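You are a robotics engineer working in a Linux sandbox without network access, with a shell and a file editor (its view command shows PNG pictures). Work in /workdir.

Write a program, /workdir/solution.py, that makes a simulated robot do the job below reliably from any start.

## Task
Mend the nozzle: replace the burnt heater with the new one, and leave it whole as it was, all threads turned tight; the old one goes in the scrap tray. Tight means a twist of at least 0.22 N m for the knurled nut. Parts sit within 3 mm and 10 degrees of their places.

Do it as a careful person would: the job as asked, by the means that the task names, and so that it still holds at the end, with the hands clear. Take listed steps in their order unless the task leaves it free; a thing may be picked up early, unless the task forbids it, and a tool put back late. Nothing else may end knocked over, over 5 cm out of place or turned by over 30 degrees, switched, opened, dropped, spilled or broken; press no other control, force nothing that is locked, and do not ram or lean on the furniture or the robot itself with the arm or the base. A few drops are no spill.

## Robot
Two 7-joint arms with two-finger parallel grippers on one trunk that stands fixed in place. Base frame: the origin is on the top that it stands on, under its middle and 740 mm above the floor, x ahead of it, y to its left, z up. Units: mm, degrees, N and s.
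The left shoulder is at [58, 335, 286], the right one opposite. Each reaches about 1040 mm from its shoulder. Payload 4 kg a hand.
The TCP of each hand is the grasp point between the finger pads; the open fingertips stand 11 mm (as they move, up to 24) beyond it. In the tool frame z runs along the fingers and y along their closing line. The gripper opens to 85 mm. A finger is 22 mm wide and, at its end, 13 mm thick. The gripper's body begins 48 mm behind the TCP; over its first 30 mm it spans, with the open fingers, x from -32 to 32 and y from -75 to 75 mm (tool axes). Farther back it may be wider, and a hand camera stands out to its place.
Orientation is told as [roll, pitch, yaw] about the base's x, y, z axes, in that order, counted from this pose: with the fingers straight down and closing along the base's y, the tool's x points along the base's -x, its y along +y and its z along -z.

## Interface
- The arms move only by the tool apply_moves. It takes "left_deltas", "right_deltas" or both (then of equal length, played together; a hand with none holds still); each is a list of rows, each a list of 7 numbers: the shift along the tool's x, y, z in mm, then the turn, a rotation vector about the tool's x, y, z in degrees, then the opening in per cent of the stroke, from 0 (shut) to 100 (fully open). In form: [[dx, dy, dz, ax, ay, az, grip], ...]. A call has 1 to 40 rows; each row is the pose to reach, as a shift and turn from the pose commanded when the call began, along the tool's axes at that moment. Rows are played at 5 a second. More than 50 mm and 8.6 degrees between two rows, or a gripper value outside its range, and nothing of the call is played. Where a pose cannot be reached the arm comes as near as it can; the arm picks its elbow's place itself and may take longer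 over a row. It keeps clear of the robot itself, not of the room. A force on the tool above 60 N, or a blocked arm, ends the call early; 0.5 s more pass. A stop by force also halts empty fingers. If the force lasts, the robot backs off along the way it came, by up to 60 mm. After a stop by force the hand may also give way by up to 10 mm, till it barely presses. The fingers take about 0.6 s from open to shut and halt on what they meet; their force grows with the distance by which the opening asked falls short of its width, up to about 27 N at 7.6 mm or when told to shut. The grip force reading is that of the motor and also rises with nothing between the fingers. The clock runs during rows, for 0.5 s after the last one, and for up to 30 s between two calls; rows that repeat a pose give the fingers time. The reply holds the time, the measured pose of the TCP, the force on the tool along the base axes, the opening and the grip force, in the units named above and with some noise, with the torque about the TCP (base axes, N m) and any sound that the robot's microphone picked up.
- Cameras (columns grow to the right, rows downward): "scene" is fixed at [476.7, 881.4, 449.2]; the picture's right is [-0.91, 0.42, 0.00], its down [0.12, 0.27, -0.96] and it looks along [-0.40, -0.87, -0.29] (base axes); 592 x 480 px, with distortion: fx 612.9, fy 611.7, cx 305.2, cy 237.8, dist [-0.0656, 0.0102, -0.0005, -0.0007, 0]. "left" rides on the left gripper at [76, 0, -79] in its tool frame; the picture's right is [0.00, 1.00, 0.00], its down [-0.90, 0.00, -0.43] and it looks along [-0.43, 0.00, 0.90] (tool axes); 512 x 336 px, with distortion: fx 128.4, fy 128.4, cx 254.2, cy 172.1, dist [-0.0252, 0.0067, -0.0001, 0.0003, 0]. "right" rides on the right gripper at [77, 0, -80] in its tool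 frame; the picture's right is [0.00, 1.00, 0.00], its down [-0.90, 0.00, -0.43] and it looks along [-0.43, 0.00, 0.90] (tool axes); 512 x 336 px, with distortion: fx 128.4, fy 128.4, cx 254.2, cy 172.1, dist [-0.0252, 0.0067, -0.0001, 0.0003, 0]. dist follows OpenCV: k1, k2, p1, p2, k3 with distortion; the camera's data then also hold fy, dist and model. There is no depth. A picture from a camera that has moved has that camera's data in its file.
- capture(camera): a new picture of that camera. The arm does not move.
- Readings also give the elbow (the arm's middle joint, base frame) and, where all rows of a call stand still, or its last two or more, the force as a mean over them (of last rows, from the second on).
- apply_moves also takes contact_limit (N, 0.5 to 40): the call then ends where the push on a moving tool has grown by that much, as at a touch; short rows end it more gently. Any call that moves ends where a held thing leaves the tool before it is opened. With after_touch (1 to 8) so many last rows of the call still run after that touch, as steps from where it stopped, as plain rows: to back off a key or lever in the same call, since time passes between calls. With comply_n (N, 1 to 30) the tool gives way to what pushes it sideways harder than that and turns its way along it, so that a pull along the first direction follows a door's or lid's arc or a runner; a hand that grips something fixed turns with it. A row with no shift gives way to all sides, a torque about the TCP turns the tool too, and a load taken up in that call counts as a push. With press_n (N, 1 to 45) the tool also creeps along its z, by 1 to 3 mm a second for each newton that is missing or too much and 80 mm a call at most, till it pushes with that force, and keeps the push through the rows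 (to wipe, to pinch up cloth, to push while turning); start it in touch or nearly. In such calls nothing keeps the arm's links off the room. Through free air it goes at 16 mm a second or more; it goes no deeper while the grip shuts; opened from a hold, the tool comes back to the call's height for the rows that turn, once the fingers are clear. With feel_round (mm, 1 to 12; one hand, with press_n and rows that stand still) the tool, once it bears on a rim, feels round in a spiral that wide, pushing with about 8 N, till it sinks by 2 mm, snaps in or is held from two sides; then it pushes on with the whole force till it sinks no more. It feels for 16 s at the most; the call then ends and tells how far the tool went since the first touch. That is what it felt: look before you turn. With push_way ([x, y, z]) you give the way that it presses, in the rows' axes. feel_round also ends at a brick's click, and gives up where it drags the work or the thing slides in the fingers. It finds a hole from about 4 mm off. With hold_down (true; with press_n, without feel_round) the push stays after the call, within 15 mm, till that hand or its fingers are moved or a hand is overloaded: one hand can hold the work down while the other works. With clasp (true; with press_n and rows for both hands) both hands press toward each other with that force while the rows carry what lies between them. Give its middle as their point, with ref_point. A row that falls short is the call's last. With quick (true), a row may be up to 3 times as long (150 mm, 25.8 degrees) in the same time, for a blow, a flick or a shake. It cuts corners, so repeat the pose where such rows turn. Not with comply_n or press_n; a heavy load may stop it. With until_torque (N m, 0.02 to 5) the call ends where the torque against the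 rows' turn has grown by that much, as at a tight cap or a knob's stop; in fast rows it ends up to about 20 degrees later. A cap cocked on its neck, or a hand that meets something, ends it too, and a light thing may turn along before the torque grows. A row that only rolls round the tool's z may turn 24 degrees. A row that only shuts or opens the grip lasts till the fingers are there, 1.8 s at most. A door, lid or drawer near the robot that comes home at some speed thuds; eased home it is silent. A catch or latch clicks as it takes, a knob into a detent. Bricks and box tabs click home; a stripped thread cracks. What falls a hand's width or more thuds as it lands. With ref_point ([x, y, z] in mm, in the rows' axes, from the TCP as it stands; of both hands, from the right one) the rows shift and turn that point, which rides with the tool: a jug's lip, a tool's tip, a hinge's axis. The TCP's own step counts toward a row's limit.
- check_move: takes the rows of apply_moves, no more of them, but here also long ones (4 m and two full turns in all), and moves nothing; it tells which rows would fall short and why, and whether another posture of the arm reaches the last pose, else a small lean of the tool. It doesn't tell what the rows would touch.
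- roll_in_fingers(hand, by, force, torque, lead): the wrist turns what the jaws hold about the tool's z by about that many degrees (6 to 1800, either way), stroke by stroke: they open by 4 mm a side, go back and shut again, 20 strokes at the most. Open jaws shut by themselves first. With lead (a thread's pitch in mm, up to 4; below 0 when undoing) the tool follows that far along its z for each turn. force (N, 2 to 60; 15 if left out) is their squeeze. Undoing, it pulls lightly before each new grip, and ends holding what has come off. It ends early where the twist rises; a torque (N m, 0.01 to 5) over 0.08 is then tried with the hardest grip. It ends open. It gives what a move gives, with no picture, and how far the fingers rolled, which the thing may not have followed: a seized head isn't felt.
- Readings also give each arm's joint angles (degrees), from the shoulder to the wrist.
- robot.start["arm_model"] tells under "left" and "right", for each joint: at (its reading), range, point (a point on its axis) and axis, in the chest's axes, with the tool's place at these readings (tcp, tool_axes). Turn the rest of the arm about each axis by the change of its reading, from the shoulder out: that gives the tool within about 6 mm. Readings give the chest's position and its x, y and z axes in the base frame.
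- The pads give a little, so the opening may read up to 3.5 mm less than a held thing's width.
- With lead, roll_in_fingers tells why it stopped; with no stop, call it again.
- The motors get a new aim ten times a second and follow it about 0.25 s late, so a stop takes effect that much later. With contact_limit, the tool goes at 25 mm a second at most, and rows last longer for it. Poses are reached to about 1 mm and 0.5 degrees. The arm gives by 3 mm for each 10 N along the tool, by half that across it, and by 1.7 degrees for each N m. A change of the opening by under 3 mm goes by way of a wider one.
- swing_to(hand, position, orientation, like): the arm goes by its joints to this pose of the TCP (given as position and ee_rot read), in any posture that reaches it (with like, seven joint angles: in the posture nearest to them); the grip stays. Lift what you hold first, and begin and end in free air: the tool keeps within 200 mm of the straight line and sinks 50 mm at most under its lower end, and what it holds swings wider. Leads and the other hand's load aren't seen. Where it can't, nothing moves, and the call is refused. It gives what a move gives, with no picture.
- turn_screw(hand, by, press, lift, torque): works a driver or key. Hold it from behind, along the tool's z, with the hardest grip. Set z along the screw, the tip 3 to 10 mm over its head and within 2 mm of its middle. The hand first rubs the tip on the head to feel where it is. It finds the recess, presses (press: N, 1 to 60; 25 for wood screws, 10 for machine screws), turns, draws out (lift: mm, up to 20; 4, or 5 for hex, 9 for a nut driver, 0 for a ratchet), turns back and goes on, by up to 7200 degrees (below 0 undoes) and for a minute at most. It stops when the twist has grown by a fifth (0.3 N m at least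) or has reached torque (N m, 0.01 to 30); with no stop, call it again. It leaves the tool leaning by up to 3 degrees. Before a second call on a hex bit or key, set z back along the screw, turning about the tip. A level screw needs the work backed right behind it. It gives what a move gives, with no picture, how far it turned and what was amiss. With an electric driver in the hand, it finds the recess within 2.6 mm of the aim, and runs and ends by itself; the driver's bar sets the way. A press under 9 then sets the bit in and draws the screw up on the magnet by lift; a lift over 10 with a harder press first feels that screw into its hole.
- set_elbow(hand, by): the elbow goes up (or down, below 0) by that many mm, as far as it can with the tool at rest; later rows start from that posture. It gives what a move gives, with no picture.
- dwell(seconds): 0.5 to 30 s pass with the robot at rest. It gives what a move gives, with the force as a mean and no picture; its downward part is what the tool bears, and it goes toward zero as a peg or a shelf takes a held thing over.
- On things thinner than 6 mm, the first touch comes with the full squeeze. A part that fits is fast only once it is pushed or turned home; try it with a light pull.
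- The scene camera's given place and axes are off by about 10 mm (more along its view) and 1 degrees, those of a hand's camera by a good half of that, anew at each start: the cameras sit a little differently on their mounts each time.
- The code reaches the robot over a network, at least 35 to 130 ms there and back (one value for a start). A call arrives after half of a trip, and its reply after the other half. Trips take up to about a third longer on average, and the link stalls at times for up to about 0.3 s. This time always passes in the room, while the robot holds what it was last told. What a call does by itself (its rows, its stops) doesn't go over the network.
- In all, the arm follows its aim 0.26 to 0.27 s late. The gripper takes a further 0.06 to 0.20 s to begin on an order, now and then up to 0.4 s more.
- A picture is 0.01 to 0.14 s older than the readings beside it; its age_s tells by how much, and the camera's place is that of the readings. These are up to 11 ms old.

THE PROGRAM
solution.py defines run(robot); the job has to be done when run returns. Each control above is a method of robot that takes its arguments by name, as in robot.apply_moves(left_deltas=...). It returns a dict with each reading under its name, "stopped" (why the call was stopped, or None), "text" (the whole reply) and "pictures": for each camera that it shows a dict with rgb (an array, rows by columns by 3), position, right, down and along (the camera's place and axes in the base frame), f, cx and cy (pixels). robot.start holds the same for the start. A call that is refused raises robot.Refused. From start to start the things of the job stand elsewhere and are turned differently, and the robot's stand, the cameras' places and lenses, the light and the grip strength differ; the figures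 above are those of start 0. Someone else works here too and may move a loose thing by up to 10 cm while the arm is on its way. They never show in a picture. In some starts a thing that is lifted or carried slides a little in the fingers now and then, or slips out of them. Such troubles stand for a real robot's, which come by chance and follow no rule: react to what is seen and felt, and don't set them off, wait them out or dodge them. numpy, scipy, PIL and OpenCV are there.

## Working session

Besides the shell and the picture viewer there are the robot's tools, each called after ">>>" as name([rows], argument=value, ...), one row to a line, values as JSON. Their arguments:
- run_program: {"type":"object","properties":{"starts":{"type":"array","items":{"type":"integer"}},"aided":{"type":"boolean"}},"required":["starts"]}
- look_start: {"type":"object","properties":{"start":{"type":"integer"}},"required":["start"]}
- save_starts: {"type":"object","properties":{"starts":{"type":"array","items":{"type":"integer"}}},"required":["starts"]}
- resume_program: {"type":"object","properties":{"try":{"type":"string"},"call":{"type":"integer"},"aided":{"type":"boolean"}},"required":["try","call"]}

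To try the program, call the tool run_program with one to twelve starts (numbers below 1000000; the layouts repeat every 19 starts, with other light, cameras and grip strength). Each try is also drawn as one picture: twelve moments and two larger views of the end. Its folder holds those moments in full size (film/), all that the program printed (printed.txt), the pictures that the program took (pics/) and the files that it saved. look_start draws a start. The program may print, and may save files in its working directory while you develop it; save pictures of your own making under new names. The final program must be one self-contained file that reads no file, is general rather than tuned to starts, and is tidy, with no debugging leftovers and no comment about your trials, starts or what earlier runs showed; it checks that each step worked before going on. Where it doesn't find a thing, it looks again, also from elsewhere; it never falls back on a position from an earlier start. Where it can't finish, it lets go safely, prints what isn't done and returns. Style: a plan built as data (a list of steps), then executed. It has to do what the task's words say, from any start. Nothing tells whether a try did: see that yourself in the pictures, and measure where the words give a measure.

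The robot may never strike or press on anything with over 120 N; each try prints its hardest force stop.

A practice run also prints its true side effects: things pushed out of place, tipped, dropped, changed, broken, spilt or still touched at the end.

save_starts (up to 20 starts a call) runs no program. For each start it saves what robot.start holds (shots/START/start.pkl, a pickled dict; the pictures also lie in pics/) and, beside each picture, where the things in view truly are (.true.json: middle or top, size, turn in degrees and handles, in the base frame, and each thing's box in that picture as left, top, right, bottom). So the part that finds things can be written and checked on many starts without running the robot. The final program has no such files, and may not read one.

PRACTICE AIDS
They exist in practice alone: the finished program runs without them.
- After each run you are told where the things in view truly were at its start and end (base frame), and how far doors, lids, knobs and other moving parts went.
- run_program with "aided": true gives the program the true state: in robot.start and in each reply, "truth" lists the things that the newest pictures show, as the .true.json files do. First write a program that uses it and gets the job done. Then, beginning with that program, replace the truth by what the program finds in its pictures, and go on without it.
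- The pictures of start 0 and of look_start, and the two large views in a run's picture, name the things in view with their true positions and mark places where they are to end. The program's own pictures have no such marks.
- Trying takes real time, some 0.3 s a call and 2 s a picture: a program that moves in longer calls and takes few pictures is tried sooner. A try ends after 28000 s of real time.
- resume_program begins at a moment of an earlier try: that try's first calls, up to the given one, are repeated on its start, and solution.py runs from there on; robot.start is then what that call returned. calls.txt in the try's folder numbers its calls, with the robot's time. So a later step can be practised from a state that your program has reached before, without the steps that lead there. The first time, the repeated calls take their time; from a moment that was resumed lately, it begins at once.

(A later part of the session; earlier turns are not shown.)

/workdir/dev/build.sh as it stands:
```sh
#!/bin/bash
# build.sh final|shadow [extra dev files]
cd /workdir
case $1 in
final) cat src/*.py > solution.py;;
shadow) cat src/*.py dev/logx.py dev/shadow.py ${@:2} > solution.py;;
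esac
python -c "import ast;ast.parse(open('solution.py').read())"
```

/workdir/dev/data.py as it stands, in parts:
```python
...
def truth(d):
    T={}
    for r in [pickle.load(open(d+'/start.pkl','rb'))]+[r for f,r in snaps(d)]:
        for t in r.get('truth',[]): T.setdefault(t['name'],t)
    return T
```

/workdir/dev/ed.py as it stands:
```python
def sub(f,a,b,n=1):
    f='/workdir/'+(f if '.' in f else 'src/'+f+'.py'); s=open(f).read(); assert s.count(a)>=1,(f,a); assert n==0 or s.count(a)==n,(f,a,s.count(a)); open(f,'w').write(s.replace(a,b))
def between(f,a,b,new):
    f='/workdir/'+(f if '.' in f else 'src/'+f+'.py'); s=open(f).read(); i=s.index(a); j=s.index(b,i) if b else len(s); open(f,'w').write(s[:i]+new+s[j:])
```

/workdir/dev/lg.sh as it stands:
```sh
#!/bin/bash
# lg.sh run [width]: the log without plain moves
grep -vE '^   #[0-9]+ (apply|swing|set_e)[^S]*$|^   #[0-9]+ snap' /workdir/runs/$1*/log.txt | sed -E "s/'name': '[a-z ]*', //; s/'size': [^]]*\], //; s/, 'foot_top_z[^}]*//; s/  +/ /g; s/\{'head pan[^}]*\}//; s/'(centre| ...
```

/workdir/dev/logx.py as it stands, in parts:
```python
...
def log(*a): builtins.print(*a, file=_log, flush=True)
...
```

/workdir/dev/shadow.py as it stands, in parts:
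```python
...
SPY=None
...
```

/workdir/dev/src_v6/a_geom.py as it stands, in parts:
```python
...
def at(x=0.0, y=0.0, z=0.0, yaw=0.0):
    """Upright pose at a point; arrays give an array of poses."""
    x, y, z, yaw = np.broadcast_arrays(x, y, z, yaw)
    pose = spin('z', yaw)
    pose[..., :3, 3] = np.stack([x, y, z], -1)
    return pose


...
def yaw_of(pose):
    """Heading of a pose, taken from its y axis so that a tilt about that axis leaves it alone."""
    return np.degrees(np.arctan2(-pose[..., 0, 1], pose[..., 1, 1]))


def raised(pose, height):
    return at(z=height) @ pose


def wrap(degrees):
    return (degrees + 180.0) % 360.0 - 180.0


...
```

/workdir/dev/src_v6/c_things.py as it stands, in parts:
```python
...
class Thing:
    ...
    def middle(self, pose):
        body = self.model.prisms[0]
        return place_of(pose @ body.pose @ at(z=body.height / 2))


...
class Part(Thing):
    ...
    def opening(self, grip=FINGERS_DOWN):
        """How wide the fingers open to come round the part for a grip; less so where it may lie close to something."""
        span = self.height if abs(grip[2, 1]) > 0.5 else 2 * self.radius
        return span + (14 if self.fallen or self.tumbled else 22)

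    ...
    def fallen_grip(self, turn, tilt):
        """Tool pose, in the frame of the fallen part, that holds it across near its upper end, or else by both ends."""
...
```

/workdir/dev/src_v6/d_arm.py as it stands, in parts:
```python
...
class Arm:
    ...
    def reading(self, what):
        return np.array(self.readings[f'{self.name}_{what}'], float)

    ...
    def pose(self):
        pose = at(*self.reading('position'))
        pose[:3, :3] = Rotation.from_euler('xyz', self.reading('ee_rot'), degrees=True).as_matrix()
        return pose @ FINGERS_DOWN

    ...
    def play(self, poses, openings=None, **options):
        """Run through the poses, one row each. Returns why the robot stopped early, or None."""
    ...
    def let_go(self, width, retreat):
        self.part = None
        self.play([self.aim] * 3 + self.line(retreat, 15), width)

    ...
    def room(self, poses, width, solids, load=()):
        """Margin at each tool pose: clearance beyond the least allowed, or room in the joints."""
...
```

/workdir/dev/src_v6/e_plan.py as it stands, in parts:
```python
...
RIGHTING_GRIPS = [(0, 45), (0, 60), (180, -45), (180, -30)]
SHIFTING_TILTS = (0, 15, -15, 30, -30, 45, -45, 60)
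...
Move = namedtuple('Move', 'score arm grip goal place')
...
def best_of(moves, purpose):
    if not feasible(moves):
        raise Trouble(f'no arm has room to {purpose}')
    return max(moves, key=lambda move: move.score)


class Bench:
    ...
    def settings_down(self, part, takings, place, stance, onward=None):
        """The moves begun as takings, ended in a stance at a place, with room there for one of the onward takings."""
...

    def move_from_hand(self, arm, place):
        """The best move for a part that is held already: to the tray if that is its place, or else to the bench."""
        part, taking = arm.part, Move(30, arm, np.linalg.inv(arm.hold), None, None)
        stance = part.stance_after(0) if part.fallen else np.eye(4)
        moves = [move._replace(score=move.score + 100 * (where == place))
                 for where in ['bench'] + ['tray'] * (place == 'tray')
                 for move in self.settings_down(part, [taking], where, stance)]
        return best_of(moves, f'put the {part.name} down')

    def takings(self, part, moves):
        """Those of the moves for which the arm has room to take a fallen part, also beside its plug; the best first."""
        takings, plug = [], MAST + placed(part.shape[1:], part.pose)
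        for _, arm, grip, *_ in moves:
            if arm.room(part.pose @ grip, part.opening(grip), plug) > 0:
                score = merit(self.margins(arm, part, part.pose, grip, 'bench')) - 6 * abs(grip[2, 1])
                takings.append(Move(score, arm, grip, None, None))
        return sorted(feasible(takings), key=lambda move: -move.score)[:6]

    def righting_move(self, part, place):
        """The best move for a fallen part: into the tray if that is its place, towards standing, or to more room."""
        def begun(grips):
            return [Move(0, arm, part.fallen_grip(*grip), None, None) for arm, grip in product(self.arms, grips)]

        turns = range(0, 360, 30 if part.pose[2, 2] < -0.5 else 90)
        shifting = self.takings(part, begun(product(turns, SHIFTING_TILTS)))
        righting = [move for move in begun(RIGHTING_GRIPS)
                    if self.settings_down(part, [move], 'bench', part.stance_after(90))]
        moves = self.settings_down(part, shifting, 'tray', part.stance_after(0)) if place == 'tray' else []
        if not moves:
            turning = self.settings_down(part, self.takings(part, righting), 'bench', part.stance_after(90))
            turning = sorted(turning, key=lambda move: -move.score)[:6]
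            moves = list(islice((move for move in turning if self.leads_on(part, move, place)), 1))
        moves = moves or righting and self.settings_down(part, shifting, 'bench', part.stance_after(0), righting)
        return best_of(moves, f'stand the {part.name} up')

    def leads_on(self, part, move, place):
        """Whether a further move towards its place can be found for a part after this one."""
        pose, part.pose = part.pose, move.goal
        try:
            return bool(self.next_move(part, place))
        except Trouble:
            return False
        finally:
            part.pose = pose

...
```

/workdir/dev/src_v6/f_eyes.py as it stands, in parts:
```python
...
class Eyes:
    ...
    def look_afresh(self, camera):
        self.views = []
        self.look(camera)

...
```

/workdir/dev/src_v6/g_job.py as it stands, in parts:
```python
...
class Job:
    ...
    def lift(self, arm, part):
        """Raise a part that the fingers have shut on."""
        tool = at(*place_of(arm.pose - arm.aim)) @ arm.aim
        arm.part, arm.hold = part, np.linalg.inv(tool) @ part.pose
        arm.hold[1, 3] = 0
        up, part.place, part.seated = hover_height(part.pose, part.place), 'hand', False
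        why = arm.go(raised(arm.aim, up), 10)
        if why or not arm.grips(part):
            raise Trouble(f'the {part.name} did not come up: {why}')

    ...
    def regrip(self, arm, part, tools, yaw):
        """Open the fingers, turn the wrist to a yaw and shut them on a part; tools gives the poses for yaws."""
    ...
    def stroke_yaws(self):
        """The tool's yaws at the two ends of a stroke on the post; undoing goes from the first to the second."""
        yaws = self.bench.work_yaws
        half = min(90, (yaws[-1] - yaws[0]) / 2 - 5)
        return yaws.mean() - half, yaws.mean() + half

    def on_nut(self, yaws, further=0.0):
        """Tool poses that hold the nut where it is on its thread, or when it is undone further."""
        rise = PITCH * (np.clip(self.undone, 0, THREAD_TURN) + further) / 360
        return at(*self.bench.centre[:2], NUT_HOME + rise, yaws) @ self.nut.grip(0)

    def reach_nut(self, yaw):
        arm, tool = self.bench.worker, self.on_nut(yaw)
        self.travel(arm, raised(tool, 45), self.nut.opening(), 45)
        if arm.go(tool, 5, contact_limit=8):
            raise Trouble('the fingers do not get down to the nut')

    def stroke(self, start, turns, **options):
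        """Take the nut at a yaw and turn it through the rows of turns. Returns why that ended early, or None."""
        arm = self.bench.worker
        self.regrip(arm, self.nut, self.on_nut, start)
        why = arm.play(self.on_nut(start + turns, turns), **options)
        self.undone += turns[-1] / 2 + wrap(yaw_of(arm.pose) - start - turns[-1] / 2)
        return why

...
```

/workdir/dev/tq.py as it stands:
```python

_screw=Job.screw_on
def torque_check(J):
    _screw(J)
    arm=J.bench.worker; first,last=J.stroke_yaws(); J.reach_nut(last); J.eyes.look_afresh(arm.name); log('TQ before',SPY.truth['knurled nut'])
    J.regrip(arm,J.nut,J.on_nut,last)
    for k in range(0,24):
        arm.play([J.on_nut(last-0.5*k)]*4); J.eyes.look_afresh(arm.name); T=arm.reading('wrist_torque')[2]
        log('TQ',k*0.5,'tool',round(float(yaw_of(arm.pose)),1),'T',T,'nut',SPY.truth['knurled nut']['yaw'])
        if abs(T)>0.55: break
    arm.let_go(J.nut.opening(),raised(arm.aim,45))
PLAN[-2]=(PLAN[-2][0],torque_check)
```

```bash
cd /workdir && cat > dev/t.py <<'EOF'
exec(open('/workdir/dev/ed.py').read())
between('e_plan','    def move_from_hand(self','    def takings(self','''    def move_from_hand(self, arm, place):
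        """The best move for a part that is held already: to the tray if that is its place, or else to the bench."""
        part, held = arm.part, [Move(30, arm, np.linalg.inv(arm.hold), None, None)]
        if part.fallen:
            return self.righting_move(part, place, held)
        moves = self.settings_down(part, held * (place == 'tray'), 'tray', at())
        return best_of(moves or self.settings_down(part, held, 'bench', at()), f'put the {part.name} down')

''')
between('e_plan','    def righting_move(self','    def leads_on(self','''    def righting_move(self, part, place, held=()):
        """The best move for a fallen part: into the tray if that is its place, towards standing, or to more room."""
        def begun(grips):
            return [Move(0, arm, part.fallen_grip(*grip), None, None) for arm, grip in product(self.arms, grips)]

        turns, lying, turned = range(0, 360, 30 if part.pose[2, 2] < -0.5 else 90), *map(part.stance_after, (0, 90))
        shifting = held or self.takings(part, begun(product(turns, SHIFTING_TILTS)))
        righting = [move for move in begun(RIGHTING_GRIPS) if self.settings_down(part, [move], 'bench', turned)]
        moves = self.settings_down(part, shifting, 'tray', lying) if place == 'tray' else []
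        if not moves:
            turning = self.settings_down(part, held or self.takings(part, righting), 'bench', turned)
            turning = sorted(turning, key=lambda move: -move.score)[:6]
            moves = list(islice((move for move in turning if self.leads_on(part, move, place)), 1))
        moves = moves or righting and self.settings_down(part, shifting, 'bench', lying, righting)
        return best_of(moves or self.settings_down(part, held, 'bench', lying), f'stand the {part.name} up')

''')
sub('g_job',"        arm.hold[1, 3] = 0\n","        arm.hold[1, 3] -= part.middle(arm.hold)[1]  # the fingers have centred it\n")
EOF
python dev/t.py && export OMP_NUM_THREADS=1 && cat dev/drops.py && (time python dev/fake.py 2>&1 | tail -70)
```

```text
# offline: can the planner deal with parts dropped at random?
src=open('/workdir/dev/fake.py').read(); exec(src[:src.index("if __name__")])
import builtins,io,contextlib,copy
rng=np.random.default_rng(int(sys.argv[1])); stats={}
def touching(B,p,pose):
    pts=np.array([(p.radius*np.cos(a),p.radius*np.sin(a),z) for a in np.arange(0,6.28,.4) for z in np.linspace(0,p.height,4)]+[(44,0,11),(30,0,11)]*(p.key=='plug'))
    P=carry(pose,pts); return distance_to(B.solids(p)+[block(B.tray.pose,np.negative(TRAY),TRAY)],P).min(),P[:,2].min()
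for s in map(int,sys.argv[2:]):
    Arm.pose=POSE; J,r=setup(s); B=J.bench
    with contextlib.redirect_stdout(io.StringIO()):
        for title,step,*args in PLAN[1:11]: attempt(J,step,args,4)
    saved={n:(t.pose,t.place) for n,t in B.things.items()}; aims=[a.aim for a in J.arms]
    for k in range(16):
        for n,t in B.things.items(): t.pose,t.place=saved[n]; t.lost=t.tumbled=t.seated=False
        for a,aim in zip(J.arms,aims): a.aim,a.part=aim,None
        name,kind=[('guard','lying'),('new heater','lying'),('guard','up'),('ring','up'),('nut','up'),('new heater','up'),('guard','lying'),('new heater','down')][k%8]; p=B.things[name]
        while True:
            xy=rng.uniform(-230,230,2); 
            if xy[0]>130 or norm(xy)>230: continue
            spot=B.post@at(*xy,0,rng.uniform(0,360))
            pose=p.lying(spot)@at(yaw=rng.uniform(0,360)) if kind=='lying' else spot if kind=='up' else p.end_over_end(spot)
            g,z=touching(B,p,pose)
            if z>-1 and g>0 and (g<4 or k<8) and (np.linalg.inv(B.leaflet.pose)@spot)[1,3]<0: break
        p.pose,p.place,p.tumbled=pose,'bench',g<5; pose0=pose; B.ground=B.ground[:1]+[p.middle(pose)]
        if os.environ.get('ONLY') and not os.path.exists('/tmp/drop_%d_%d.pkl'%(s,k)): continue
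        def locate(th,around,insist): th.lost=False; th.tumbled=False
        J.eyes.locate=locate; t=time.time(); out=io.StringIO(); n=[0]; pick=Job.pick
        def pk(part,move): n[0]+=1; pick(J,part,move)
        J.pick=pk
        with contextlib.redirect_stdout(out): ok=attempt(J,Job.bring,(name,'post'),2)
        if not ok: pickle.dump((s,name,pose0,p.pose,g),open('/tmp/drop_%d_%d.pkl'%(s,k),'wb'))
        stats.setdefault((name,kind,k>=8),[]).append(ok)
        print(s,name,kind,'gap %.0f'%g,p.middle(pose)[:2],'ok' if ok else 'FAIL',n[0],'%.0fs'%(time.time()-t),set(l[:70] for l in out.getvalue().split('\n') if 'Trouble' in l) or '',flush=True)
for k,v in sorted(stats.items()): print(k,sum(v),len(v))
0 right [130. 390.] [ 80. 100.] rows 2013.5 4s
1 left [330. 590.] [ 170. -150.] rows 2000.5 3s
   new heater bench right -10 [  64. -503.  127.   70.  -30.] [ -15. -173.   57.  -40.  -30.]
2 left [160. 240.] [ 170. -250.] rows 2623.0 9s
3 left [160. 240.] [ 170. -250.] rows 2332.0 6s
4 left [330. 590.] [ 170. -150.] rows 1974.5 3s
5 left [330. 590.] [ 170. -150.] rows 1987.5 3s
6 right [130. 390.] [130. 150.] rows 2042.5 3s
7 right [130. 390.] [130. 100.] rows 1913.5 3s
   new heater post right 3 [ 114.   18.  129. -140.   -0.] [170. 250. 109. -96.  -0.]
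8 right [120. 200.] [170. 250.] rows 2279.0 5s
9 right [120. 200.] [170. 250.] rows 2377.0 5s
10 right [130. 390.] [ 80. 100.] rows 1997.5 3s
   new heater post left 3 [  97. -226.  129. -150.   -0.] [ 120. -100.  109.   74.   -0.]
11 left [330. 590.] [ 120. -100.] rows 2018.5 3s
12 right [140. 400.] [ 80. 150.] rows 1996.5 3s
13 right [120. 260.] [130. 200.] rows 2179.0 3s
   new heater bench right -8 [ 141. -542.  129.  110.  -15.] [ 259. -106.   59. -180.  -15.]
14 left [160. 240.] [ 170. -250.] rows 2735.0 8s
15 left [330. 590.] [ 120. -100.] rows 1946.5 3s
16 right [130. 390.] [ 30. 100.] rows 2044.5 9s
17 left [330. 590.] [ 120. -100.] rows 1944.5 3s
18 left [340. 600.] [ 230. -250.] rows 1987.5 3s
real	1m23.275s
user	1m21.512s
sys	0m1.617s
```

```bash
cd /workdir && bash dev/build.sh shadow dev/tq.py
```

```text
(no output)
```

>>> run_program(starts=[212,215,217,227], aided=true)

```text
start 212: the program ran to its end; ended at 661 s after 293 calls; force stops 0; side effects: none; picture: runs/038_start212/film.png
truly, at the start (base frame, mm): heater middle [41.0, -173.0, 25.0], turned -24.0 degrees; heat guard middle [170.0, -250.0, 80.0], turned -90.0 degrees; clamp ring middle [170.0, -250.0, 115.0], turned -90.0 degrees; knurled nut middle [170.0, -250.0, 126.0], turned -90.0 degrees; burnt heater middle [158.0, -250.0, 75.0], turned -90.0 degrees; scrap tray top [150.0, 30.0, 4.0], turned -93.0 degrees; leaflet middle [442.0, -266.0, 133.0], turned -99.0 degrees; resin remover can middle [595.0, 130.0, 91.0], turned -78.0 degrees
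truly, at the end (base frame, mm): heater middle [159.0, -250.0, 75.0], turned -91.0 degrees; heat guard middle [171.0, -252.0, 80.0], turned -89.0 degrees; clamp ring middle [170.0, -249.0, 114.0], turned -90.0 degrees; knurled nut middle [170.0, -250.0, 126.0], turned -120.0 degrees; burnt heater middle [139.0, 26.0, 29.0], turned -90.0 degrees; scrap tray top [150.0, 30.0, 4.0], turned -93.0 degrees
The nozzle is mended.

start 215: the program ran to its end; ended at 557 s after 240 calls; force stops 0; side effects: none; picture: runs/038_start215/film.png
truly, at the start (base frame, mm): heater middle [192.0, 312.0, 25.0], turned -40.0 degrees; heat guard middle [130.0, 150.0, 80.0], turned 90.0 degrees; clamp ring middle [130.0, 150.0, 115.0], turned 90.0 degrees; knurled nut middle [130.0, 150.0, 126.0], turned 90.0 degrees; burnt heater middle [142.0, 150.0, 75.0], turned 90.0 degrees; scrap tray top [150.0, -130.0, 4.0], turned 87.0 degrees
truly, at the end (base frame, mm): heater middle [142.0, 151.0, 75.0], turned 91.0 degrees; heat guard middle [130.0, 150.0, 80.0], turned 90.0 degrees; clamp ring middle [130.0, 150.0, 114.0], turned 87.0 degrees; knurled nut middle [130.0, 150.0, 126.0], turned 118.0 degrees; burnt heater middle [160.0, -129.0, 29.0], turned 91.0 degrees; scrap tray top [150.0, -130.0, 4.0], turned 87.0 degrees
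The nozzle is mended.

start 217: the program ran to its end; ended at 826 s after 366 calls; force stops 0; side effects: none; picture: runs/038_start217/film.png
truly, at the start (base frame, mm): heater middle [106.0, 26.0, 25.0], turned -134.0 degrees; heat guard middle [170.0, 250.0, 80.0], turned -90.0 degrees; clamp ring middle [170.0, 250.0, 115.0], turned -90.0 degrees; knurled nut middle [170.0, 250.0, 126.0], turned -90.0 degrees; burnt heater middle [158.0, 250.0, 75.0], turned -90.0 degrees; scrap tray top [150.0, 530.0, 4.0], turned -93.0 degrees; leaflet middle [494.0, 342.0, 133.0], turned -74.0 degrees
truly, at the end (base frame, mm): heater middle [158.0, 250.0, 75.0], turned -90.0 degrees; heat guard middle [168.0, 250.0, 80.0], turned -91.0 degrees; clamp ring middle [170.0, 250.0, 114.0], turned -85.0 degrees; knurled nut middle [170.0, 250.0, 126.0], turned -71.0 degrees; scrap tray top [150.0, 530.0, 4.0], turned -93.0 degrees
Trouble: the right arm did not get there: there is no clear way.
Trouble: the right arm did not get there: stopped in row 10 (right hand): the held thing left the tool; the co
The nozzle is mended.

start 227: the program ran to its end; ended at 576 s after 245 calls; force stops 0; side effects: none; picture: runs/038_start227/film.png
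truly, at the start (base frame, mm): heater middle [354.0, 26.0, 25.0], turned 2.0 degrees; heat guard middle [230.0, -250.0, 80.0], turned 90.0 degrees; clamp ring middle [230.0, -250.0, 115.0], turned 90.0 degrees; knurled nut middle [230.0, -250.0, 126.0], turned 90.0 degrees; burnt heater middle [242.0, -250.0, 75.0], turned 90.0 degrees; scrap tray top [250.0, -530.0, 4.0], turned 87.0 degrees; scrap tray middle [250.0, -530.0, 15.0], turned 87.0 degrees
truly, at the end (base frame, mm): heater middle [242.0, -250.0, 75.0], turned 90.0 degrees; heat guard middle [229.0, -249.0, 80.0], turned 90.0 degrees; clamp ring middle [230.0, -249.0, 114.0], turned 90.0 degrees; knurled nut middle [230.0, -250.0, 126.0], turned 113.0 degrees; burnt heater middle [261.0, -520.0, 29.0], turned 61.0 degrees; scrap tray top [250.0, -530.0, 4.0], turned 87.0 degrees; resin remover can middle [-195.0, -630.0, 91.0], turned 102.0 degrees
The nozzle is mended.
```

```bash
cd /workdir && for s in 212 215 217 227; do echo "--- $s"; bash dev/lg.sh 038_start$s 150 | grep -E "^TQ|turn_to_stop|feel_|lower|Trouble" | cut -c1-120; done
```

```text
--- 212
lower nut above 0.8
lower ring above 0.1
lower guard above 0.6
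lower burnt heater above 0.1
lower new heater above 7.0
turn_to_stop 12 False above -0.1
turn_to_stop -24 True above -0.2
turn_to_stop 18 True above -0.4
turn_to_stop -3 False above -0.6
feel_for_fork ok
lower guard above -0.1
lower ring above 24.9
lower ring above -0.0
lower nut above -0.0
TQ before {[170, -250, 126], -117, 0}
TQ 0.0 tool -124.5 T -0.11 nut -117.0
TQ 0.5 tool -124.9 T 0.07 nut -117.0
TQ 1.0 tool -125.3 T 0.1 nut -117.0
TQ 1.5 tool -125.9 T 0.1 nut -117.0
TQ 2.0 tool -126.4 T 0.09 nut -117.0
TQ 2.5 tool -127.0 T 0.01 nut -117.0
TQ 3.0 tool -127.6 T -0.01 nut -117.0
TQ 3.5 tool -128.2 T -0.04 nut -117.0
TQ 4.0 tool -128.5 T -0.13 nut -117.0
TQ 4.5 tool -129.1 T -0.13 nut -117.0
TQ 5.0 tool -129.7 T 0.04 nut -117.0
TQ 5.5 tool -130.0 T 0.0 nut -117.0
TQ 6.0 tool -130.4 T 0.2 nut -117.0
TQ 6.5 tool -130.9 T 0.26 nut -117.0
TQ 7.0 tool -131.2 T 0.23 nut -117.0
TQ 7.5 tool -131.5 T 0.25 nut -117.0
TQ 8.0 tool -132.1 T 0.34 nut -117.0
TQ 8.5 tool -132.4 T 0.27 nut -118.0
TQ 9.0 tool -133.1 T 0.2 nut -118.0
TQ 9.5 tool -133.8 T 0.12 nut -118.0
TQ 10.0 tool -134.1 T 0.14 nut -119.0
TQ 10.5 tool -134.8 T 0.17 nut -119.0
TQ 11.0 tool -135.1 T 0.12 nut -119.0
TQ 11.5 tool -135.7 T 0.23 nut -119.0
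--- 215
lower nut above 0.5
lower ring above 0.1
lower guard above 0.1
lower burnt heater above -0.2
lower new heater above -0.1
turn_to_stop 12 True above -0.1
turn_to_stop -13 True above -0.1
turn_to_stop 3 False above -0.1
feel_for_fork ok
lower guard above -0.1
lower ring above -0.0
lower nut above -0.0
TQ before {[130, 150, 126], 123, 0}
TQ 0.0 tool -9.7 T -0.12 nut 123.0
TQ 0.5 tool -10.1 T 0.05 nut 123.0
TQ 1.0 tool -10.6 T 0.1 nut 123.0
TQ 1.5 tool -11.0 T 0.06 nut 123.0
TQ 2.0 tool -11.4 T 0.08 nut 123.0
TQ 2.5 tool -11.7 T 0.15 nut 123.0
TQ 3.0 tool -12.1 T 0.24 nut 123.0
TQ 3.5 tool -12.9 T 0.16 nut 122.0
TQ 4.0 tool -13.2 T 0.14 nut 122.0
TQ 4.5 tool -13.5 T 0.25 nut 122.0
TQ 5.0 tool -14.1 T 0.41 nut 122.0
TQ 5.5 tool -14.7 T 0.42 nut 122.0
TQ 6.0 tool -14.9 T 0.1 nut 121.0
TQ 6.5 tool -15.5 T 0.44 nut 121.0
TQ 7.0 tool -16.1 T 0.13 nut 121.0
TQ 7.5 tool -16.6 T 0.47 nut 120.0
TQ 8.0 tool -17.2 T 0.31 nut 120.0
TQ 8.5 tool -17.3 T 0.37 nut 120.0
TQ 9.0 tool -17.7 T 0.39 nut 119.0
TQ 9.5 tool -18.2 T 0.55 nut 119.0
TQ 10.0 tool -18.7 T 0.53 nut 119.0
TQ 10.5 tool -19.2 T 0.29 nut 119.0
TQ 11.0 tool -19.8 T 0.24 nut 118.0
TQ 11.5 tool -20.2 T 0.5 nut 118.0
--- 217
lower nut above 0.9
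lower ring above -0.1
lower guard above 0.0
lower burnt heater above 0.3
== Trouble: the right arm did not get there: there is no clear way.
== Trouble: the right arm did not get there: stopped in row 10 (right hand): the held thing left the tool; the commanded
lower new heater above 0.0
lower new heater above 2.4
lower new heater above 0.0
lower new heater above -0.0
turn_to_stop 12 True above -0.0
turn_to_stop -12 True above 0.1
turn_to_stop 2 False above 0.1
feel_for_fork ok
lower guard above -0.0
lower ring above 0.1
lower nut above -0.1
TQ before {[170, 250, 126], -71, 0}
TQ 0.0 tool -164.5 T -0.16 nut -71.0
TQ 0.5 tool -164.5 T -0.07 nut -71.0
TQ 1.0 tool -164.9 T 0.14 nut -71.0
TQ 1.5 tool -165.7 T 0.22 nut -71.0
TQ 2.0 tool -166.2 T 0.11 nut -71.0
TQ 2.5 tool -166.8 T 0.02 nut -71.0
TQ 3.0 tool -167.1 T 0.1 nut -71.0
TQ 3.5 tool -167.5 T 0.12 nut -71.0
TQ 4.0 tool -168.0 T 0.07 nut -71.0
TQ 4.5 tool -168.5 T 0.07 nut -71.0
TQ 5.0 tool -169.1 T 0.13 nut -71.0
TQ 5.5 tool -169.5 T 0.02 nut -71.0
TQ 6.0 tool -170.2 T 0.07 nut -71.0
TQ 6.5 tool -170.6 T 0.03 nut -71.0
TQ 7.0 tool -171.1 T 0.06 nut -71.0
TQ 7.5 tool -171.7 T -0.01 nut -71.0
TQ 8.0 tool -172.4 T 0.03 nut -71.0
TQ 8.5 tool -172.9 T 0.03 nut -71.0
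TQ 9.0 tool -173.5 T 0.06 nut -71.0
TQ 9.5 tool -173.7 T -0.05 nut -71.0
TQ 10.0 tool -174.3 T 0.1 nut -71.0
TQ 10.5 tool -174.7 T 0.3 nut -71.0
TQ 11.0 tool -175.0 T 0.08 nut -71.0
TQ 11.5 tool -175.3 T 0.08 nut -71.0
--- 227
lower nut above -0.8
lower ring above 0.0
lower guard above -3.6
lower burnt heater above 0.1
lower new heater above 0.4
turn_to_stop 12 True above 0.3
turn_to_stop -13 True above 0.0
turn_to_stop 3 False above -0.1
feel_for_fork ok
lower guard above 0.1
lower ring above -0.3
lower nut above -0.0
TQ before {[230, -250, 126], 113, 0}
TQ 0.0 tool -160.0 T -0.04 nut 113.0
TQ 0.5 tool -160.3 T 0.09 nut 113.0
TQ 1.0 tool -160.7 T 0.05 nut 113.0
TQ 1.5 tool -161.2 T 0.1 nut 113.0
TQ 2.0 tool -161.7 T -0.01 nut 113.0
TQ 2.5 tool -162.1 T 0.22 nut 113.0
TQ 3.0 tool -162.5 T 0.2 nut 113.0
TQ 3.5 tool -163.3 T 0.16 nut 113.0
TQ 4.0 tool -163.6 T 0.17 nut 113.0
TQ 4.5 tool -164.0 T 0.12 nut 113.0
TQ 5.0 tool -164.5 T 0.15 nut 113.0
TQ 5.5 tool -165.0 T 0.16 nut 113.0
TQ 6.0 tool -165.7 T 0.16 nut 113.0
TQ 6.5 tool -166.3 T 0.06 nut 113.0
TQ 7.0 tool -166.8 T 0.07 nut 113.0
TQ 7.5 tool -167.3 T 0.09 nut 113.0
TQ 8.0 tool -167.9 T 0.01 nut 113.0
TQ 8.5 tool -168.5 T 0.02 nut 113.0
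TQ 9.0 tool -169.2 T -0.03 nut 113.0
TQ 9.5 tool -169.4 T -0.17 nut 113.0
TQ 10.0 tool -170.1 T -0.1 nut 113.0
TQ 10.5 tool -170.3 T -0.09 nut 113.0
TQ 11.0 tool -170.7 T 0.02 nut 113.0
TQ 11.5 tool -171.2 T 0.0 nut 113.0
```

```bash
cd /workdir && for s in 212 215 217 227; do echo "--- $s"; grep -B14 -m1 "TQ before" runs/038_start$s/log.txt | sed -E 's/  +/ /g' | cut -c1-260; done; cat dev/logx.py
```

```text
--- 212
stroke undone 107 False 8.6s
 #230 apply l t575/674 p[170.0 -250.5 143.5] r[-0.2 -0.1 -125.3] F[-1.59 -0.41 0.02] T0.05 w36.4 q[103 54 54 69 -42 77 -107] 
 #231 apply l t581/686 p[170.3 -250.1 143.2] r[-0.2 -0.5 167.2] F[-2.5 2.1 -0.1] T0.01 w36.0 q[98 50 40 68 -32 73 -46] 
stroke undone 39 False 16.5s
 #232 apply l t586/690 p[169.9 -250.7 143.8] r[-0.4 0.1 -125.5] F[-0.05 1.41 0.14] T-0.05 w36.4 q[104 54 55 68 -43 78 -106] 
 #233 apply l t591/700 p[169.0 -250.5 144.0] r[-0.3 -0.4 -161.1] F[-1.3 0.7 0.3] T-0.05 w35.7 q[100 52 47 68 -37 74 -75] STOP 15: the torque grew by the amount asked 
stroke undone 3 True 14.1s
 #234 apply l t594/704 p[170.2 -249.9 143.5] r[0.0 0.2 -124.6] F[-0.22 0.43 0.29] T0.06 w36.4 q[104 54 54 69 -42 77 -108] 
 #235 apply l t596/708 p[169.9 -250.2 143.5] r[0.2 0.0 -131.3] F[0.8 -0.4 1.0] T-0.05 w35.7 q[103 53 53 69 -41 76 -102] STOP 7: the torque grew by the amount asked 
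stroke undone -3 True 8.1s
 #236 apply l t598/710 p[170.5 -250.9 188.8] r[0.2 0.0 -130.7] F[0.1 0.1 0.0] T0.01 w59.5 q[102 51 54 65 -39 81 -104] 
 #238 apply l t600/711 p[170.1 -251.1 188.5] r[0.2 -0.1 -124.8] F[1.1 -0.3 -0.2] T0.01 w59.5 q[103 51 54 65 -40 82 -110] 
 #239 apply l t602/713 p[169.9 -249.7 143.2] r[0.1 0.0 -124.9] F[-0.1 0.3 -0.4] T-0.02 w59.5 q[104 54 54 69 -42 76 -108] 
 #240 snap028_left
TQ before {'name': 'knurled nut', 'centre': [170.0, -250.0, 126.0], 'size': [37.0, 37.0, 15.0], 'yaw': -117.0, 'tilt': 0, 'foot_top_z': [119.0, 134.0]}
--- 215
 #175 apply r t466/560 p[129.7 150.0 144.2] r[0.2 0.1 -9.6] F[-0.01 0.08 0.44] T0.01 w35.8 q[46 52 -68 91 50 71 48] 
 #176 apply r t474/578 p[130.4 150.1 143.1] r[-0.2 0.2 173.2] F[4.4 -0.5 1.0] T0.18 w35.8 q[99 35 28 94 -18 56 -72] 
stroke undone 33 False 25.4s
 #177 apply r t480/585 p[129.3 150.2 144.0] r[0.3 0.0 -9.5] F[-0.18 1.39 0.24] T0.01 w36.2 q[45 53 -69 92 52 72 47] 
 #178 apply r t481/588 p[129.3 150.3 144.0] r[0.2 0.1 -14.0] F[0.3 0.5 0.5] T-0.02 w36.2 q[46 52 -68 92 51 72 43] STOP 3: the torque grew by the amount asked 
stroke undone 29 True 9.8s
 #179 apply r t484/592 p[130.2 149.8 144.4] r[0.4 -0.2 -10.4] F[0.68 1.89 0.3] T-0.10 w36.2 q[46 53 -68 92 51 72 46] 
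 #180 apply r t486/594 p[129.8 149.9 144.4] r[0.4 -0.1 -12.2] F[0.1 2.0 -0.4] T-0.38 w35.3 q[46 52 -68 92 51 72 44] STOP 4: the torque grew by the amount asked 
stroke undone 27 True 6.5s
 #181 apply r t488/597 p[130.8 149.7 190.2] r[0.4 -0.1 -11.7] F[0.6 -0.7 -0.2] T0.02 w59.1 q[45 49 -70 88 47 77 48] 
 #183 apply r t489/598 p[130.2 149.7 189.4] r[0.0 0.0 -9.4] F[-0.1 -0.1 0.5] T-0.02 w59.1 q[45 49 -71 88 47 77 50] 
 #184 set_e r t492/600 p[129.5 149.6 189.5] r[0.0 0.0 -9.4] F[-0.6 0.5 -0.1] T-0.01 w59.1 q[68 32 -21 88 12 62 78] 
 #185 apply r t494/602 p[129.8 148.9 142.7] r[-0.1 0.0 -9.4] F[0.6 -0.1 0.3] T0.00 w59.1 q[68 35 -21 92 14 55 77] 
 #186 snap028_right
TQ before {'name': 'knurled nut', 'centre': [130.0, 150.0, 126.0], 'size': [37.0, 37.0, 15.0], 'yaw': 123.0, 'tilt': 0, 'foot_top_z': [119.0, 134.0]}
--- 217
 #301 apply r t742/908 p[170.0 250.0 143.4] r[-0.2 0.0 -165.1] F[-0.11 -0.03 0.1] T0.01 w36.1 q[56 57 -54 67 44 76 -91] 
 #302 apply r t748/919 p[169.9 250.1 143.1] r[-0.1 0.0 127.5] F[-0.4 -0.7 -1.2] T-0.04 w36.1 q[65 50 -31 67 25 70 -148] 
stroke undone 50 False 16.2s
 #303 apply r t752/923 p[169.8 250.1 144.1] r[0.1 -0.1 -165.1] F[-0.44 -1.55 0.5] T0.00 w36.4 q[54 61 -65 66 53 82 -96] 
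 #304 apply r t757/934 p[170.2 250.0 143.8] r[0.0 0.2 157.2] F[-1.0 1.3 0.6] T-0.22 w35.8 q[56 58 -57 66 47 78 -130] STOP 16: the torque grew by the amount asked 
stroke undone 12 True 14.9s
 #305 apply r t760/939 p[169.9 249.9 143.0] r[0.1 0.2 -164.5] F[0.11 0.12 0.16] T-0.01 w36.8 q[54 61 -65 66 54 82 -95] 
 #306 apply r t763/945 p[170.1 250.0 143.1] r[0.0 0.0 -174.6] F[-1.3 -1.3 0.8] T-0.11 w35.8 q[54 61 -64 66 53 81 -105] STOP 10: the torque grew by the amount asked 
stroke undone 3 True 10.9s
 #307 apply r t765/948 p[169.5 250.1 188.4] r[0.0 0.0 -174.1] F[0.0 -0.1 -0.4] T0.00 w59.4 q[55 58 -64 62 50 86 -102] 
 #309 apply r t766/949 p[169.4 249.6 188.7] r[0.1 0.0 -164.4] F[0.0 -0.4 0.2] T-0.02 w59.4 q[54 59 -67 62 52 87 -93] 
 #310 set_e r t768/951 p[169.2 250.1 188.5] r[0.1 0.0 -164.4] F[0.1 -0.4 -0.1] T-0.04 w59.4 q[70 45 -19 63 14 74 -72] 
 #311 apply r t771/953 p[169.7 251.0 142.8] r[0.1 0.0 -164.4] F[-0.9 0.3 -0.6] T0.00 w59.4 q[70 48 -18 67 14 68 -73] 
 #312 snap043_right
TQ before {'name': 'knurled nut', 'centre': [170.0, 250.0, 126.0], 'size': [37.0, 37.0, 15.0], 'yaw': -71.0, 'tilt': 0, 'foot_top_z': [119.0, 134.0]}
--- 227
 #180 apply l t485/600 p[229.8 -249.8 145.4] r[0.4 -0.4 -159.8] F[0.74 -1.96 -0.01] T0.00 w35.5 q[98 56 58 66 -46 80 -66] {'head pan tilt': [-24.4 63.2]}
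 #181 apply l t493/615 p[230.1 -249.8 144.3] r[-0.2 0.4 22.8] F[0.1 -5.8 0.4] T0.14 w35.5 q[58 52 -35 63 28 72 67] {'head pan tilt': [-24.4 63.2]}
stroke undone 36 False 22.0s
 #182 apply l t499/623 p[229.5 -250.1 144.2] r[0.2 -0.6 -159.7] F[0.77 -2.1 0.02] T0.06 w36.0 q[99 58 62 66 -50 82 -65] {'head pan tilt': [-24.4 63.2]}
 #183 apply l t502/629 p[229.3 -250.0 144.1] r[0.4 -0.3 -172.6] F[0.2 0.2 1.9] T0.02 w36.0 q[99 58 61 66 -48 81 -52] STOP 6: the torque grew by the amount asked {'head pan tilt': [-24.4 63.2]}
stroke undone 23 True 13.6s
 #184 apply l t505/633 p[229.1 -250.3 143.9] r[0.2 -0.1 -159.9] F[-0.13 -0.87 0.1] T-0.07 w36.8 q[100 59 65 66 -52 83 -64] {'head pan tilt': [-24.4 63.2]}
 #185 apply l t508/637 p[230.0 -250.0 144.0] r[0.0 -0.1 -171.7] F[0.0 -0.6 2.2] T0.25 w35.4 q[99 58 62 65 -50 82 -53] STOP 12: the torque grew by the amount asked {'head pan tilt': [-24.4 63.2]}
stroke undone 12 True 8.3s
 #186 apply l t510/638 p[230.2 -250.1 188.7] r[0.1 -0.1 -171.7] F[-0.3 0.0 -0.6] T0.02 w59.1 q[98 55 62 61 -47 87 -55] {'head pan tilt': [-24.4 63.2]}
 #188 apply l t512/639 p[229.5 -249.7 188.8] r[0.0 -0.1 -159.9] F[0.1 -0.7 0.5] T0.01 w59.1 q[99 56 66 61 -49 88 -66] {'head pan tilt': [-24.4 63.2]}
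 #189 set_e l t514/640 p[229.7 -249.9 189.3] r[0.1 -0.1 -159.9] F[0.1 -0.5 -0.4] T0.02 w59.1 q[82 46 19 60 -14 76 -85] {'head pan tilt': [-24.4 63.2]}
 #190 apply l t517/641 p[229.7 -249.9 142.8] r[0.0 -0.1 -159.9] F[0.9 0.9 0.1] T0.01 w59.1 q[82 48 18 64 -15 70 -84] {'head pan tilt': [-24.4 63.2]}
 #191 snap030_left
TQ before {'name': 'knurled nut', 'centre': [230.0, -250.0, 126.0], 'size': [37.0, 37.0, 15.0], 'yaw': 113.0, 'tilt': 0, 'foot_top_z': [119.0, 134.0]}


# ================= dev only
import builtins, pickle, time
_log = open('log.txt', 'w')
def log(*a): builtins.print(*a, file=_log, flush=True)
class Spy:
    """wraps the robot: logs calls, saves pictures with the truth"""
    def __init__(s, robot):
        s.r = robot; s.start = robot.start; s.Refused = robot.Refused; s.n = 0; s.t0 = time.time(); s.last = dict(robot.start); s.calls = 0; s.truth = {}
        s.note(robot.start)
        pickle.dump(robot.start, open('start.pkl', 'wb'))
    def note(s, r):
        for t in r.get('truth', []):
            if 'centre' in t or t['name']=='scrap tray':
                o = s.truth.get(t['name']); s.truth[t['name']] = t
    def __getattr__(s, name):
        def f(**kw):
            t = time.time()
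            if 'onstate' in s.__dict__: s.onstate()
            try: r = getattr(s.r, name)(**kw)
            except s.Refused as e:
                s.calls += 1
                log('   #%d REFUSED' % s.calls, name, str(e)[:300]); raise
            s.calls += 1; s.note(r)
            if name == 'capture':
                pickle.dump(dict(r, readings={k: v for k, v in s.last.items() if k not in ('pictures', 'text', 'truth', 'arm_model')}, known=dict(s.truth), tag=getattr(s, 'tag', None) if 'tag' in s.__dict__ else None), open('snap%03d_%s.pkl' % (s.n, kw['camera']), 'wb'))
                log('   #%d snap%03d_%s' % (s.calls, s.n, kw['camera'])); s.n += 1
            elif name == 'check_move':
                if 'fall short' in r['text']: log('   #%d check' % s.calls, r['text'][r['text'].find('('):][:70])
            else:
                s.last.update(r)
                h = kw.get('hand') or [k[:-7] for k in kw if k.endswith('_deltas')][0]
                ex = {k: v for k, v in r.items() if not k.startswith(('left', 'right', 'chest')) and k not in ('text', 'truth', 'pictures', 'stopped', 'time_s') and not k.startswith('stopped')}
                log(('   #%d %s %s t%.0f/%.0f p%s r%s F%s T%.2f w%.1f q%s %s %s' % (s.calls, name[:5], h[0], r['time_s'], time.time() - s.t0, r[h + '_position'], r[h + '_ee_rot'], r.get(h + '_mean force', r[h + '_wrist_force']), r[h + '_wrist_torque'][2], r[h + '_grip_width'], [round(q) for q in r[h + '_joint angles']], (r['stopped'] or '').replace('stopped in row', 'STOP').replace('; the commanded pose is now the measured one', '').replace(' (left hand)', '').replace(' (right hand)', '').replace('the force on the tool changed by as much as was asked; the commanded pose now lies on the row\'s line, as far along as the tool got', 'touch'), ex or '')).replace(',',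 ''))
            return r
        return f
```

```bash
cd /workdir && cat dev/mkresume.py && sed -n 170,182p runs/038_start215/calls.txt | cut -c1-200; grep -n "nut" runs/038_start215/log.txt | head -20 | cut -c1-200; for d in runs/02[3-9]* ; do echo -n "$d: "; grep -E "stroke undone" $d/log.txt 2>/dev/null | tail -4 | awk '{printf "%s%s ",$3,substr($4,1,1)}'; echo; done
```

```text
# mkresume.py run_dir call  -> dev/res.py (append to the shadow build)
import sys,pickle,base64,glob,os,numpy as np
d,call=sys.argv[1],int(sys.argv[2]); S=None
if os.path.exists(d+'/states.pkl'):
    f=open(d+'/states.pkl','rb')
    try:
        while True:
            s=pickle.load(f)
            if s['call']==call: S=s
    except EOFError: pass
else:
    t=pickle.load(open(sorted(glob.glob(d+'/snap*.pkl'))[-1],'rb'))['tag']; th={n:(v[0],v[1],False,False) for n,v in t['things'].items()}; th['new heater']=('bench',th['new heater'][1],True,True)
    S=dict(call=call,step=11,things=th,mounts=t['mounts'],worker='left',yaws=np.arange(330,591,10.),nut=1470.,arms={})
st=pickle.load(open(d+'/start.pkl','rb')); S['start']={k:v for k,v in st.items() if k not in('pictures','text','truth')}
open('/workdir/dev/res.py','w').write("import base64\nRESUME=pickle.loads(base64.b64decode(%r))\n"%base64.b64encode(pickle.dumps(S)).decode()); print('step',S['step'])
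170 443.4 s apply_moves
171 448.8 s apply_moves
172 452.0 s apply_moves
173 457.5 s apply_moves
174 460.7 s apply_moves
175 466.2 s apply_moves
176 474.4 s apply_moves
177 480.1 s apply_moves
178 481.4 s apply_moves
179 484.3 s apply_moves
180 485.6 s apply_moves
181 487.9 s apply_moves
182 488.1 s check_move
44:== Step 8: unscrew the nut and set it aside.
76:check_hold nut at [ 20.9 148.9  71.4] err [-0.1 -0.1  0.9] yaw -5.0 tilt 0.1/0 change [ 0.  0.  0.  0.  0. -0.] [0.6, 0.63] 1.8s
79:lower nut above 0.5 6.0s
82:confirm True nut at [ 21.3 149.9  -0. ] err [-0.7 -0.1 -0.5] yaw -5.0 tilt 0.0/0 moved [-0.   0.2  0. ] [0.67] 0.1s
189:== Step 15: screw the nut on tight.
194:confirm True nut at [ 21.3 150.   -0. ] err [-0.7  0.  -0.5] yaw -5.0 tilt 0.0/0 moved [0.  0.2 0. ] [0.68] 0.1s
201:check_hold nut at [130.2 150.7 163.1] err [ 0.2 -0.3 -0.4] yaw -4.6 tilt 0.0/0 change [-0.  0.  0. -0.  0. -0.] [0.56, 0.55] 1.1s
204:lower nut above -0.0 2.4s
243:TQ before {'name': 'knurled nut', 'centre': [130.0, 150.0, 126.0], 'size': [37.0, 37.0, 15.0], 'yaw': 123.0, 'tilt': 0, 'foot_top_z': [119.0, 134.0]}
247:TQ 0.0 tool -9.7 T -0.12 nut 123.0
250:TQ 0.5 tool -10.1 T 0.05 nut 123.0
253:TQ 1.0 tool -10.6 T 0.1 nut 123.0
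256:TQ 1.5 tool -11.0 T 0.06 nut 123.0
259:TQ 2.0 tool -11.4 T 0.08 nut 123.0
262:TQ 2.5 tool -11.7 T 0.15 nut 123.0
265:TQ 3.0 tool -12.1 T 0.24 nut 123.0
268:TQ 3.5 tool -12.9 T 0.16 nut 122.0
271:TQ 4.0 tool -13.2 T 0.14 nut 122.0
274:TQ 4.5 tool -13.5 T 0.25 nut 122.0
277:TQ 5.0 tool -14.1 T 0.41 nut 122.0
runs/023_start0: 228F 50F 28T 27T 
runs/023_start2: 170F 93F 37T 36T 
runs/024_start27: 147F 69F 12T 8T 
runs/024_start31: 209F 32F 17T 3T 
runs/024_start33: 1200F 1280F 1360F 1440F 
runs/024_start35: 210F 32F 10T 10T 
runs/025_start8: 
runs/026_start1: 209F 32F 27T 24T 
runs/026_start27: 119F 52F 14T 4T 
runs/026_start33: 1259F 1328F 1399F 1468F 
runs/026_start37: 208F 30F 14T -1T 
runs/027_start21: 121F 54F 18T 9T 
runs/027_start30: 207F 30F 11T 10T 
runs/027_start33: 118F 50F 12T 4T 
runs/027_start46: 118F 50F 13T 5T 
runs/028_start101: 
runs/028_start102: 
runs/028_start104: 
runs/028_start105: 
runs/029_start200: 209F 32F 19T 7T 
runs/029_start201: 209F 31F 21T 17T 
runs/029_start202: 207F 30F 25T 22T 
runs/029_start203: 197F 70F 2T -6T 
runs/029_start204: 123F 55F -5T -6T 
runs/029_start205: 1082F 1262F 1442F 1622F 
runs/029_start206: 208F 31F 27T 26T 
runs/029_start207: 208F 30F 9T 9T 
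runs/029_start208: 212F 35F 21T 9T 
runs/029_start209: 210F 33F 29T 23T 
runs/029_start210: 209F 32F 29T 24T 
runs/029_start211: 118F 51F 14T 7T 
```

```bash
cd /workdir && python dev/mkresume.py runs/038_start215 176 && cat > dev/p6.py <<'EOF'

def prelude(J):
    arm=J.bench.worker; first,last=J.stroke_yaws(); last-=40
    def nut(): J.eyes.look_afresh(arm.name); return SPY.truth['knurled nut']['yaw']
    J.reach_nut(last); log('TQ start',nut())
    J.stroke(last-40,np.arange(5,41,5.)); log('TQ undone',nut())
    for tq in (0.1,0.1,0.15,0.15,0.2,0.2,0.25,0.25,0.3,0.33,0.33,0.4,0.4,0.5,0.5,0.6,0.6,0.8,1.0,1.0):
        J.regrip(arm,J.nut,J.on_nut,last); T0=arm.reading('wrist_torque')[2]; y0=yaw_of(arm.pose); w0=arm.width
        turns=-np.arange(1,41)*1.2
        why=arm.play(J.on_nut(last+turns),until_torque=tq); T1=arm.reading('wrist_torque')[2]; txt=arm.readings['text']
        log('TQ',tq,'T0',T0,'T1',T1,'turn %.1f'%wrap(yaw_of(arm.pose)-y0),'w',w0,arm.width,'f',arm.reading('finger_force'),'nut',nut(),(why or '')[:18],[l for l in txt.split('\n') if 'sound' in l or 'hear' in l])
    log(txt)
    arm.let_go(J.nut.opening(),raised(arm.aim,45))
    raise SystemExit
EOF
bash dev/build.sh shadow dev/res.py dev/p6.py
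```

```text
step 14
```

>>> resume_program(try="038_start215", call=176, aided=true)

```text
start 215: the program ran to its end; ended at 639 s after 70 calls; force stops 0; side effects: none; picture: runs/039_start215/film.png
truly, at the start (base frame, mm): heater middle [192.0, 312.0, 25.0], turned -40.0 degrees; heat guard middle [130.0, 150.0, 80.0], turned 90.0 degrees; clamp ring middle [130.0, 150.0, 115.0], turned 90.0 degrees; knurled nut middle [130.0, 150.0, 126.0], turned 90.0 degrees; burnt heater middle [142.0, 150.0, 75.0], turned 90.0 degrees; scrap tray top [150.0, -130.0, 4.0], turned 87.0 degrees
truly, at the end (base frame, mm): heater middle [142.0, 151.0, 75.0], turned 90.0 degrees; heat guard middle [131.0, 150.0, 80.0], turned 91.0 degrees; clamp ring middle [130.0, 149.0, 114.0], turned 87.0 degrees; knurled nut middle [130.0, 150.0, 126.0], turned 114.0 degrees; burnt heater middle [161.0, -129.0, 29.0], turned 91.0 degrees; scrap tray top [150.0, -130.0, 4.0], turned 87.0 degrees; leaflet middle [-185.0, 152.0, 133.0], turned 86.0 degrees; scrap tray middle [150.0, -130.0, 15.0], turned 87.0 degrees
```

```bash
cd /workdir; grep -E "^TQ" runs/039_start215/log.txt | cut -c1-200; tail -28 runs/039_start215/log.txt | cut -c1-200
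```

```text
TQ start 128.0
TQ undone 168.0
TQ 0.1 T0 0.02 T1 -0.02 turn -36.7 w 36.4 36.0 f 33.3 nut 137.0 stopped in row 31  []
TQ 0.1 T0 0.1 T1 -0.12 turn -12.0 w 36.8 35.8 f 35.8 nut 132.0 stopped in row 11  []
TQ 0.15 T0 0.03 T1 -0.17 turn -1.6 w 37.0 37.0 f 36.2 nut 131.0 stopped in row 3 ( []
TQ 0.15 T0 -0.08 T1 -0.21 turn -0.1 w 37.0 37.0 f 35.3 nut 131.0 stopped in row 2 ( []
TQ 0.2 T0 0.04 T1 -0.25 turn -1.6 w 37.0 37.0 f 35.3 nut 129.0 stopped in row 3 ( []
TQ 0.2 T0 -0.06 T1 -0.17 turn -0.6 w 37.0 37.0 f 36.7 nut 129.0 stopped in row 3 ( []
TQ 0.25 T0 0.0 T1 -0.15 turn -1.1 w 37.0 37.0 f 35.8 nut 128.0 stopped in row 3 ( []
TQ 0.25 T0 0.04 T1 -0.21 turn -1.5 w 37.0 37.0 f 36.2 nut 127.0 stopped in row 3 ( []
TQ 0.3 T0 -0.01 T1 -0.19 turn -1.2 w 37.0 37.0 f 35.9 nut 126.0 stopped in row 3 ( []
TQ 0.33 T0 -0.03 T1 -0.11 turn -1.3 w 37.0 37.0 f 35.6 nut 124.0 stopped in row 3 ( []
TQ 0.33 T0 0.05 T1 -0.26 turn -25.8 w 37.0 35.4 f 36.2 nut 121.0 stopped in row 23  []
TQ 0.4 T0 0.05 T1 -0.1 turn -0.4 w 36.4 36.4 f 35.9 nut 120.0 stopped in row 2 ( []
TQ 0.4 T0 -0.08 T1 0.09 turn -0.5 w 36.4 36.4 f 35.9 nut 120.0 stopped in row 3 ( []
TQ 0.5 T0 0.07 T1 -0.17 turn -29.3 w 36.4 35.9 f 33.9 nut 118.0 stopped in row 26  []
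TQ 0.5 T0 0.14 T1 -0.01 turn -0.6 w 35.9 35.9 f 36.0 nut 118.0 stopped in row 3 ( []
TQ 0.6 T0 0.14 T1 0.18 turn -47.9 w 35.9 37.0 f 36.7 nut 116.0  []
TQ 0.6 T0 0.18 T1 -0.11 turn -0.6 w 35.9 35.9 f 35.5 nut 116.0 stopped in row 3 ( []
TQ 0.8 T0 0.16 T1 0.27 turn -47.3 w 35.9 36.7 f 35.4 nut 115.0  []
TQ 1.0 T0 0.19 T1 0.27 turn -48.1 w 35.8 37.0 f 35.8 nut 114.0  []
TQ 1.0 T0 -0.1 T1 0.22 turn -47.5 w 35.8 36.7 f 35.4 nut 114.0  []
   #241 apply r t622/305 p[129.9 149.7 143.7] r[0.3 0.1 -97.7] F[3.1 0.1 0.1] T0.27 w37.0 q[49 48 -59 92 44 67 -36]  
   #242 snap020_right
TQ 1.0 T0 0.19 T1 0.27 turn -48.1 w 35.8 37.0 f 35.8 nut 114.0  []
   #243 apply r t626/312 p[129.7 150.3 143.8] r[0.0 0.1 -50.0] F[0.68 1.08 0.06] T-0.10 w35.8 q[44 58 -76 91 57 78 2]  
   #244 apply r t636/334 p[129.7 149.3 143.6] r[0.2 -0.1 -97.5] F[2.1 0.6 -1.1] T0.22 w36.7 q[46 52 -67 91 50 71 -40]  
   #245 snap021_right
TQ 1.0 T0 -0.1 T1 0.22 turn -47.5 w 35.8 36.7 f 35.4 nut 114.0  []
time_s: 636.4
left_position: [-29.9, 669.6, 449.7]
left_ee_rot: [0.0, -0.1, -90.0]
left_wrist_force: [0.3, 0.0, -0.6]
left_wrist_torque: [-0.01, -0.01, 0.01]
left_grip_width: 85.3
left_finger_force: 0.0
left_joint angles: [-100.2, 5.6, 5.6, 74.4, -0.6, 100.1, 15.7]
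left_elbow: [47.3, 367.8, 704.3]
right_position: [129.7, 149.3, 143.6]
right_ee_rot: [0.2, -0.1, -97.5]
right_wrist_force: [2.1, 0.6, -1.1]
right_wrist_torque: [0.02, 0.04, 0.22]
right_grip_width: 36.7
right_finger_force: 35.4
right_joint angles: [46.2, 52.0, -67.0, 91.3, 50.1, 71.4, -40.1]
right_elbow: [294.2, -101.9, 549.6]
right joints allow a turn about the tool's z of: [200.0, -230.0]
chest position: [-0.1, -0.0, 285.7]
chest axes: [[1.0, 0.0, 0.0], [0.0, 1.0, 0.0], [0.0, 0.0, 1.0]]
   #246 apply r t639/337 p[129.1 149.4 190.1] r[0.1 0.0 -97.6] F[0.8 0.0 -0.3] T-0.03 w59.2 q[45 49 -70 88 47 77 -38]  
```

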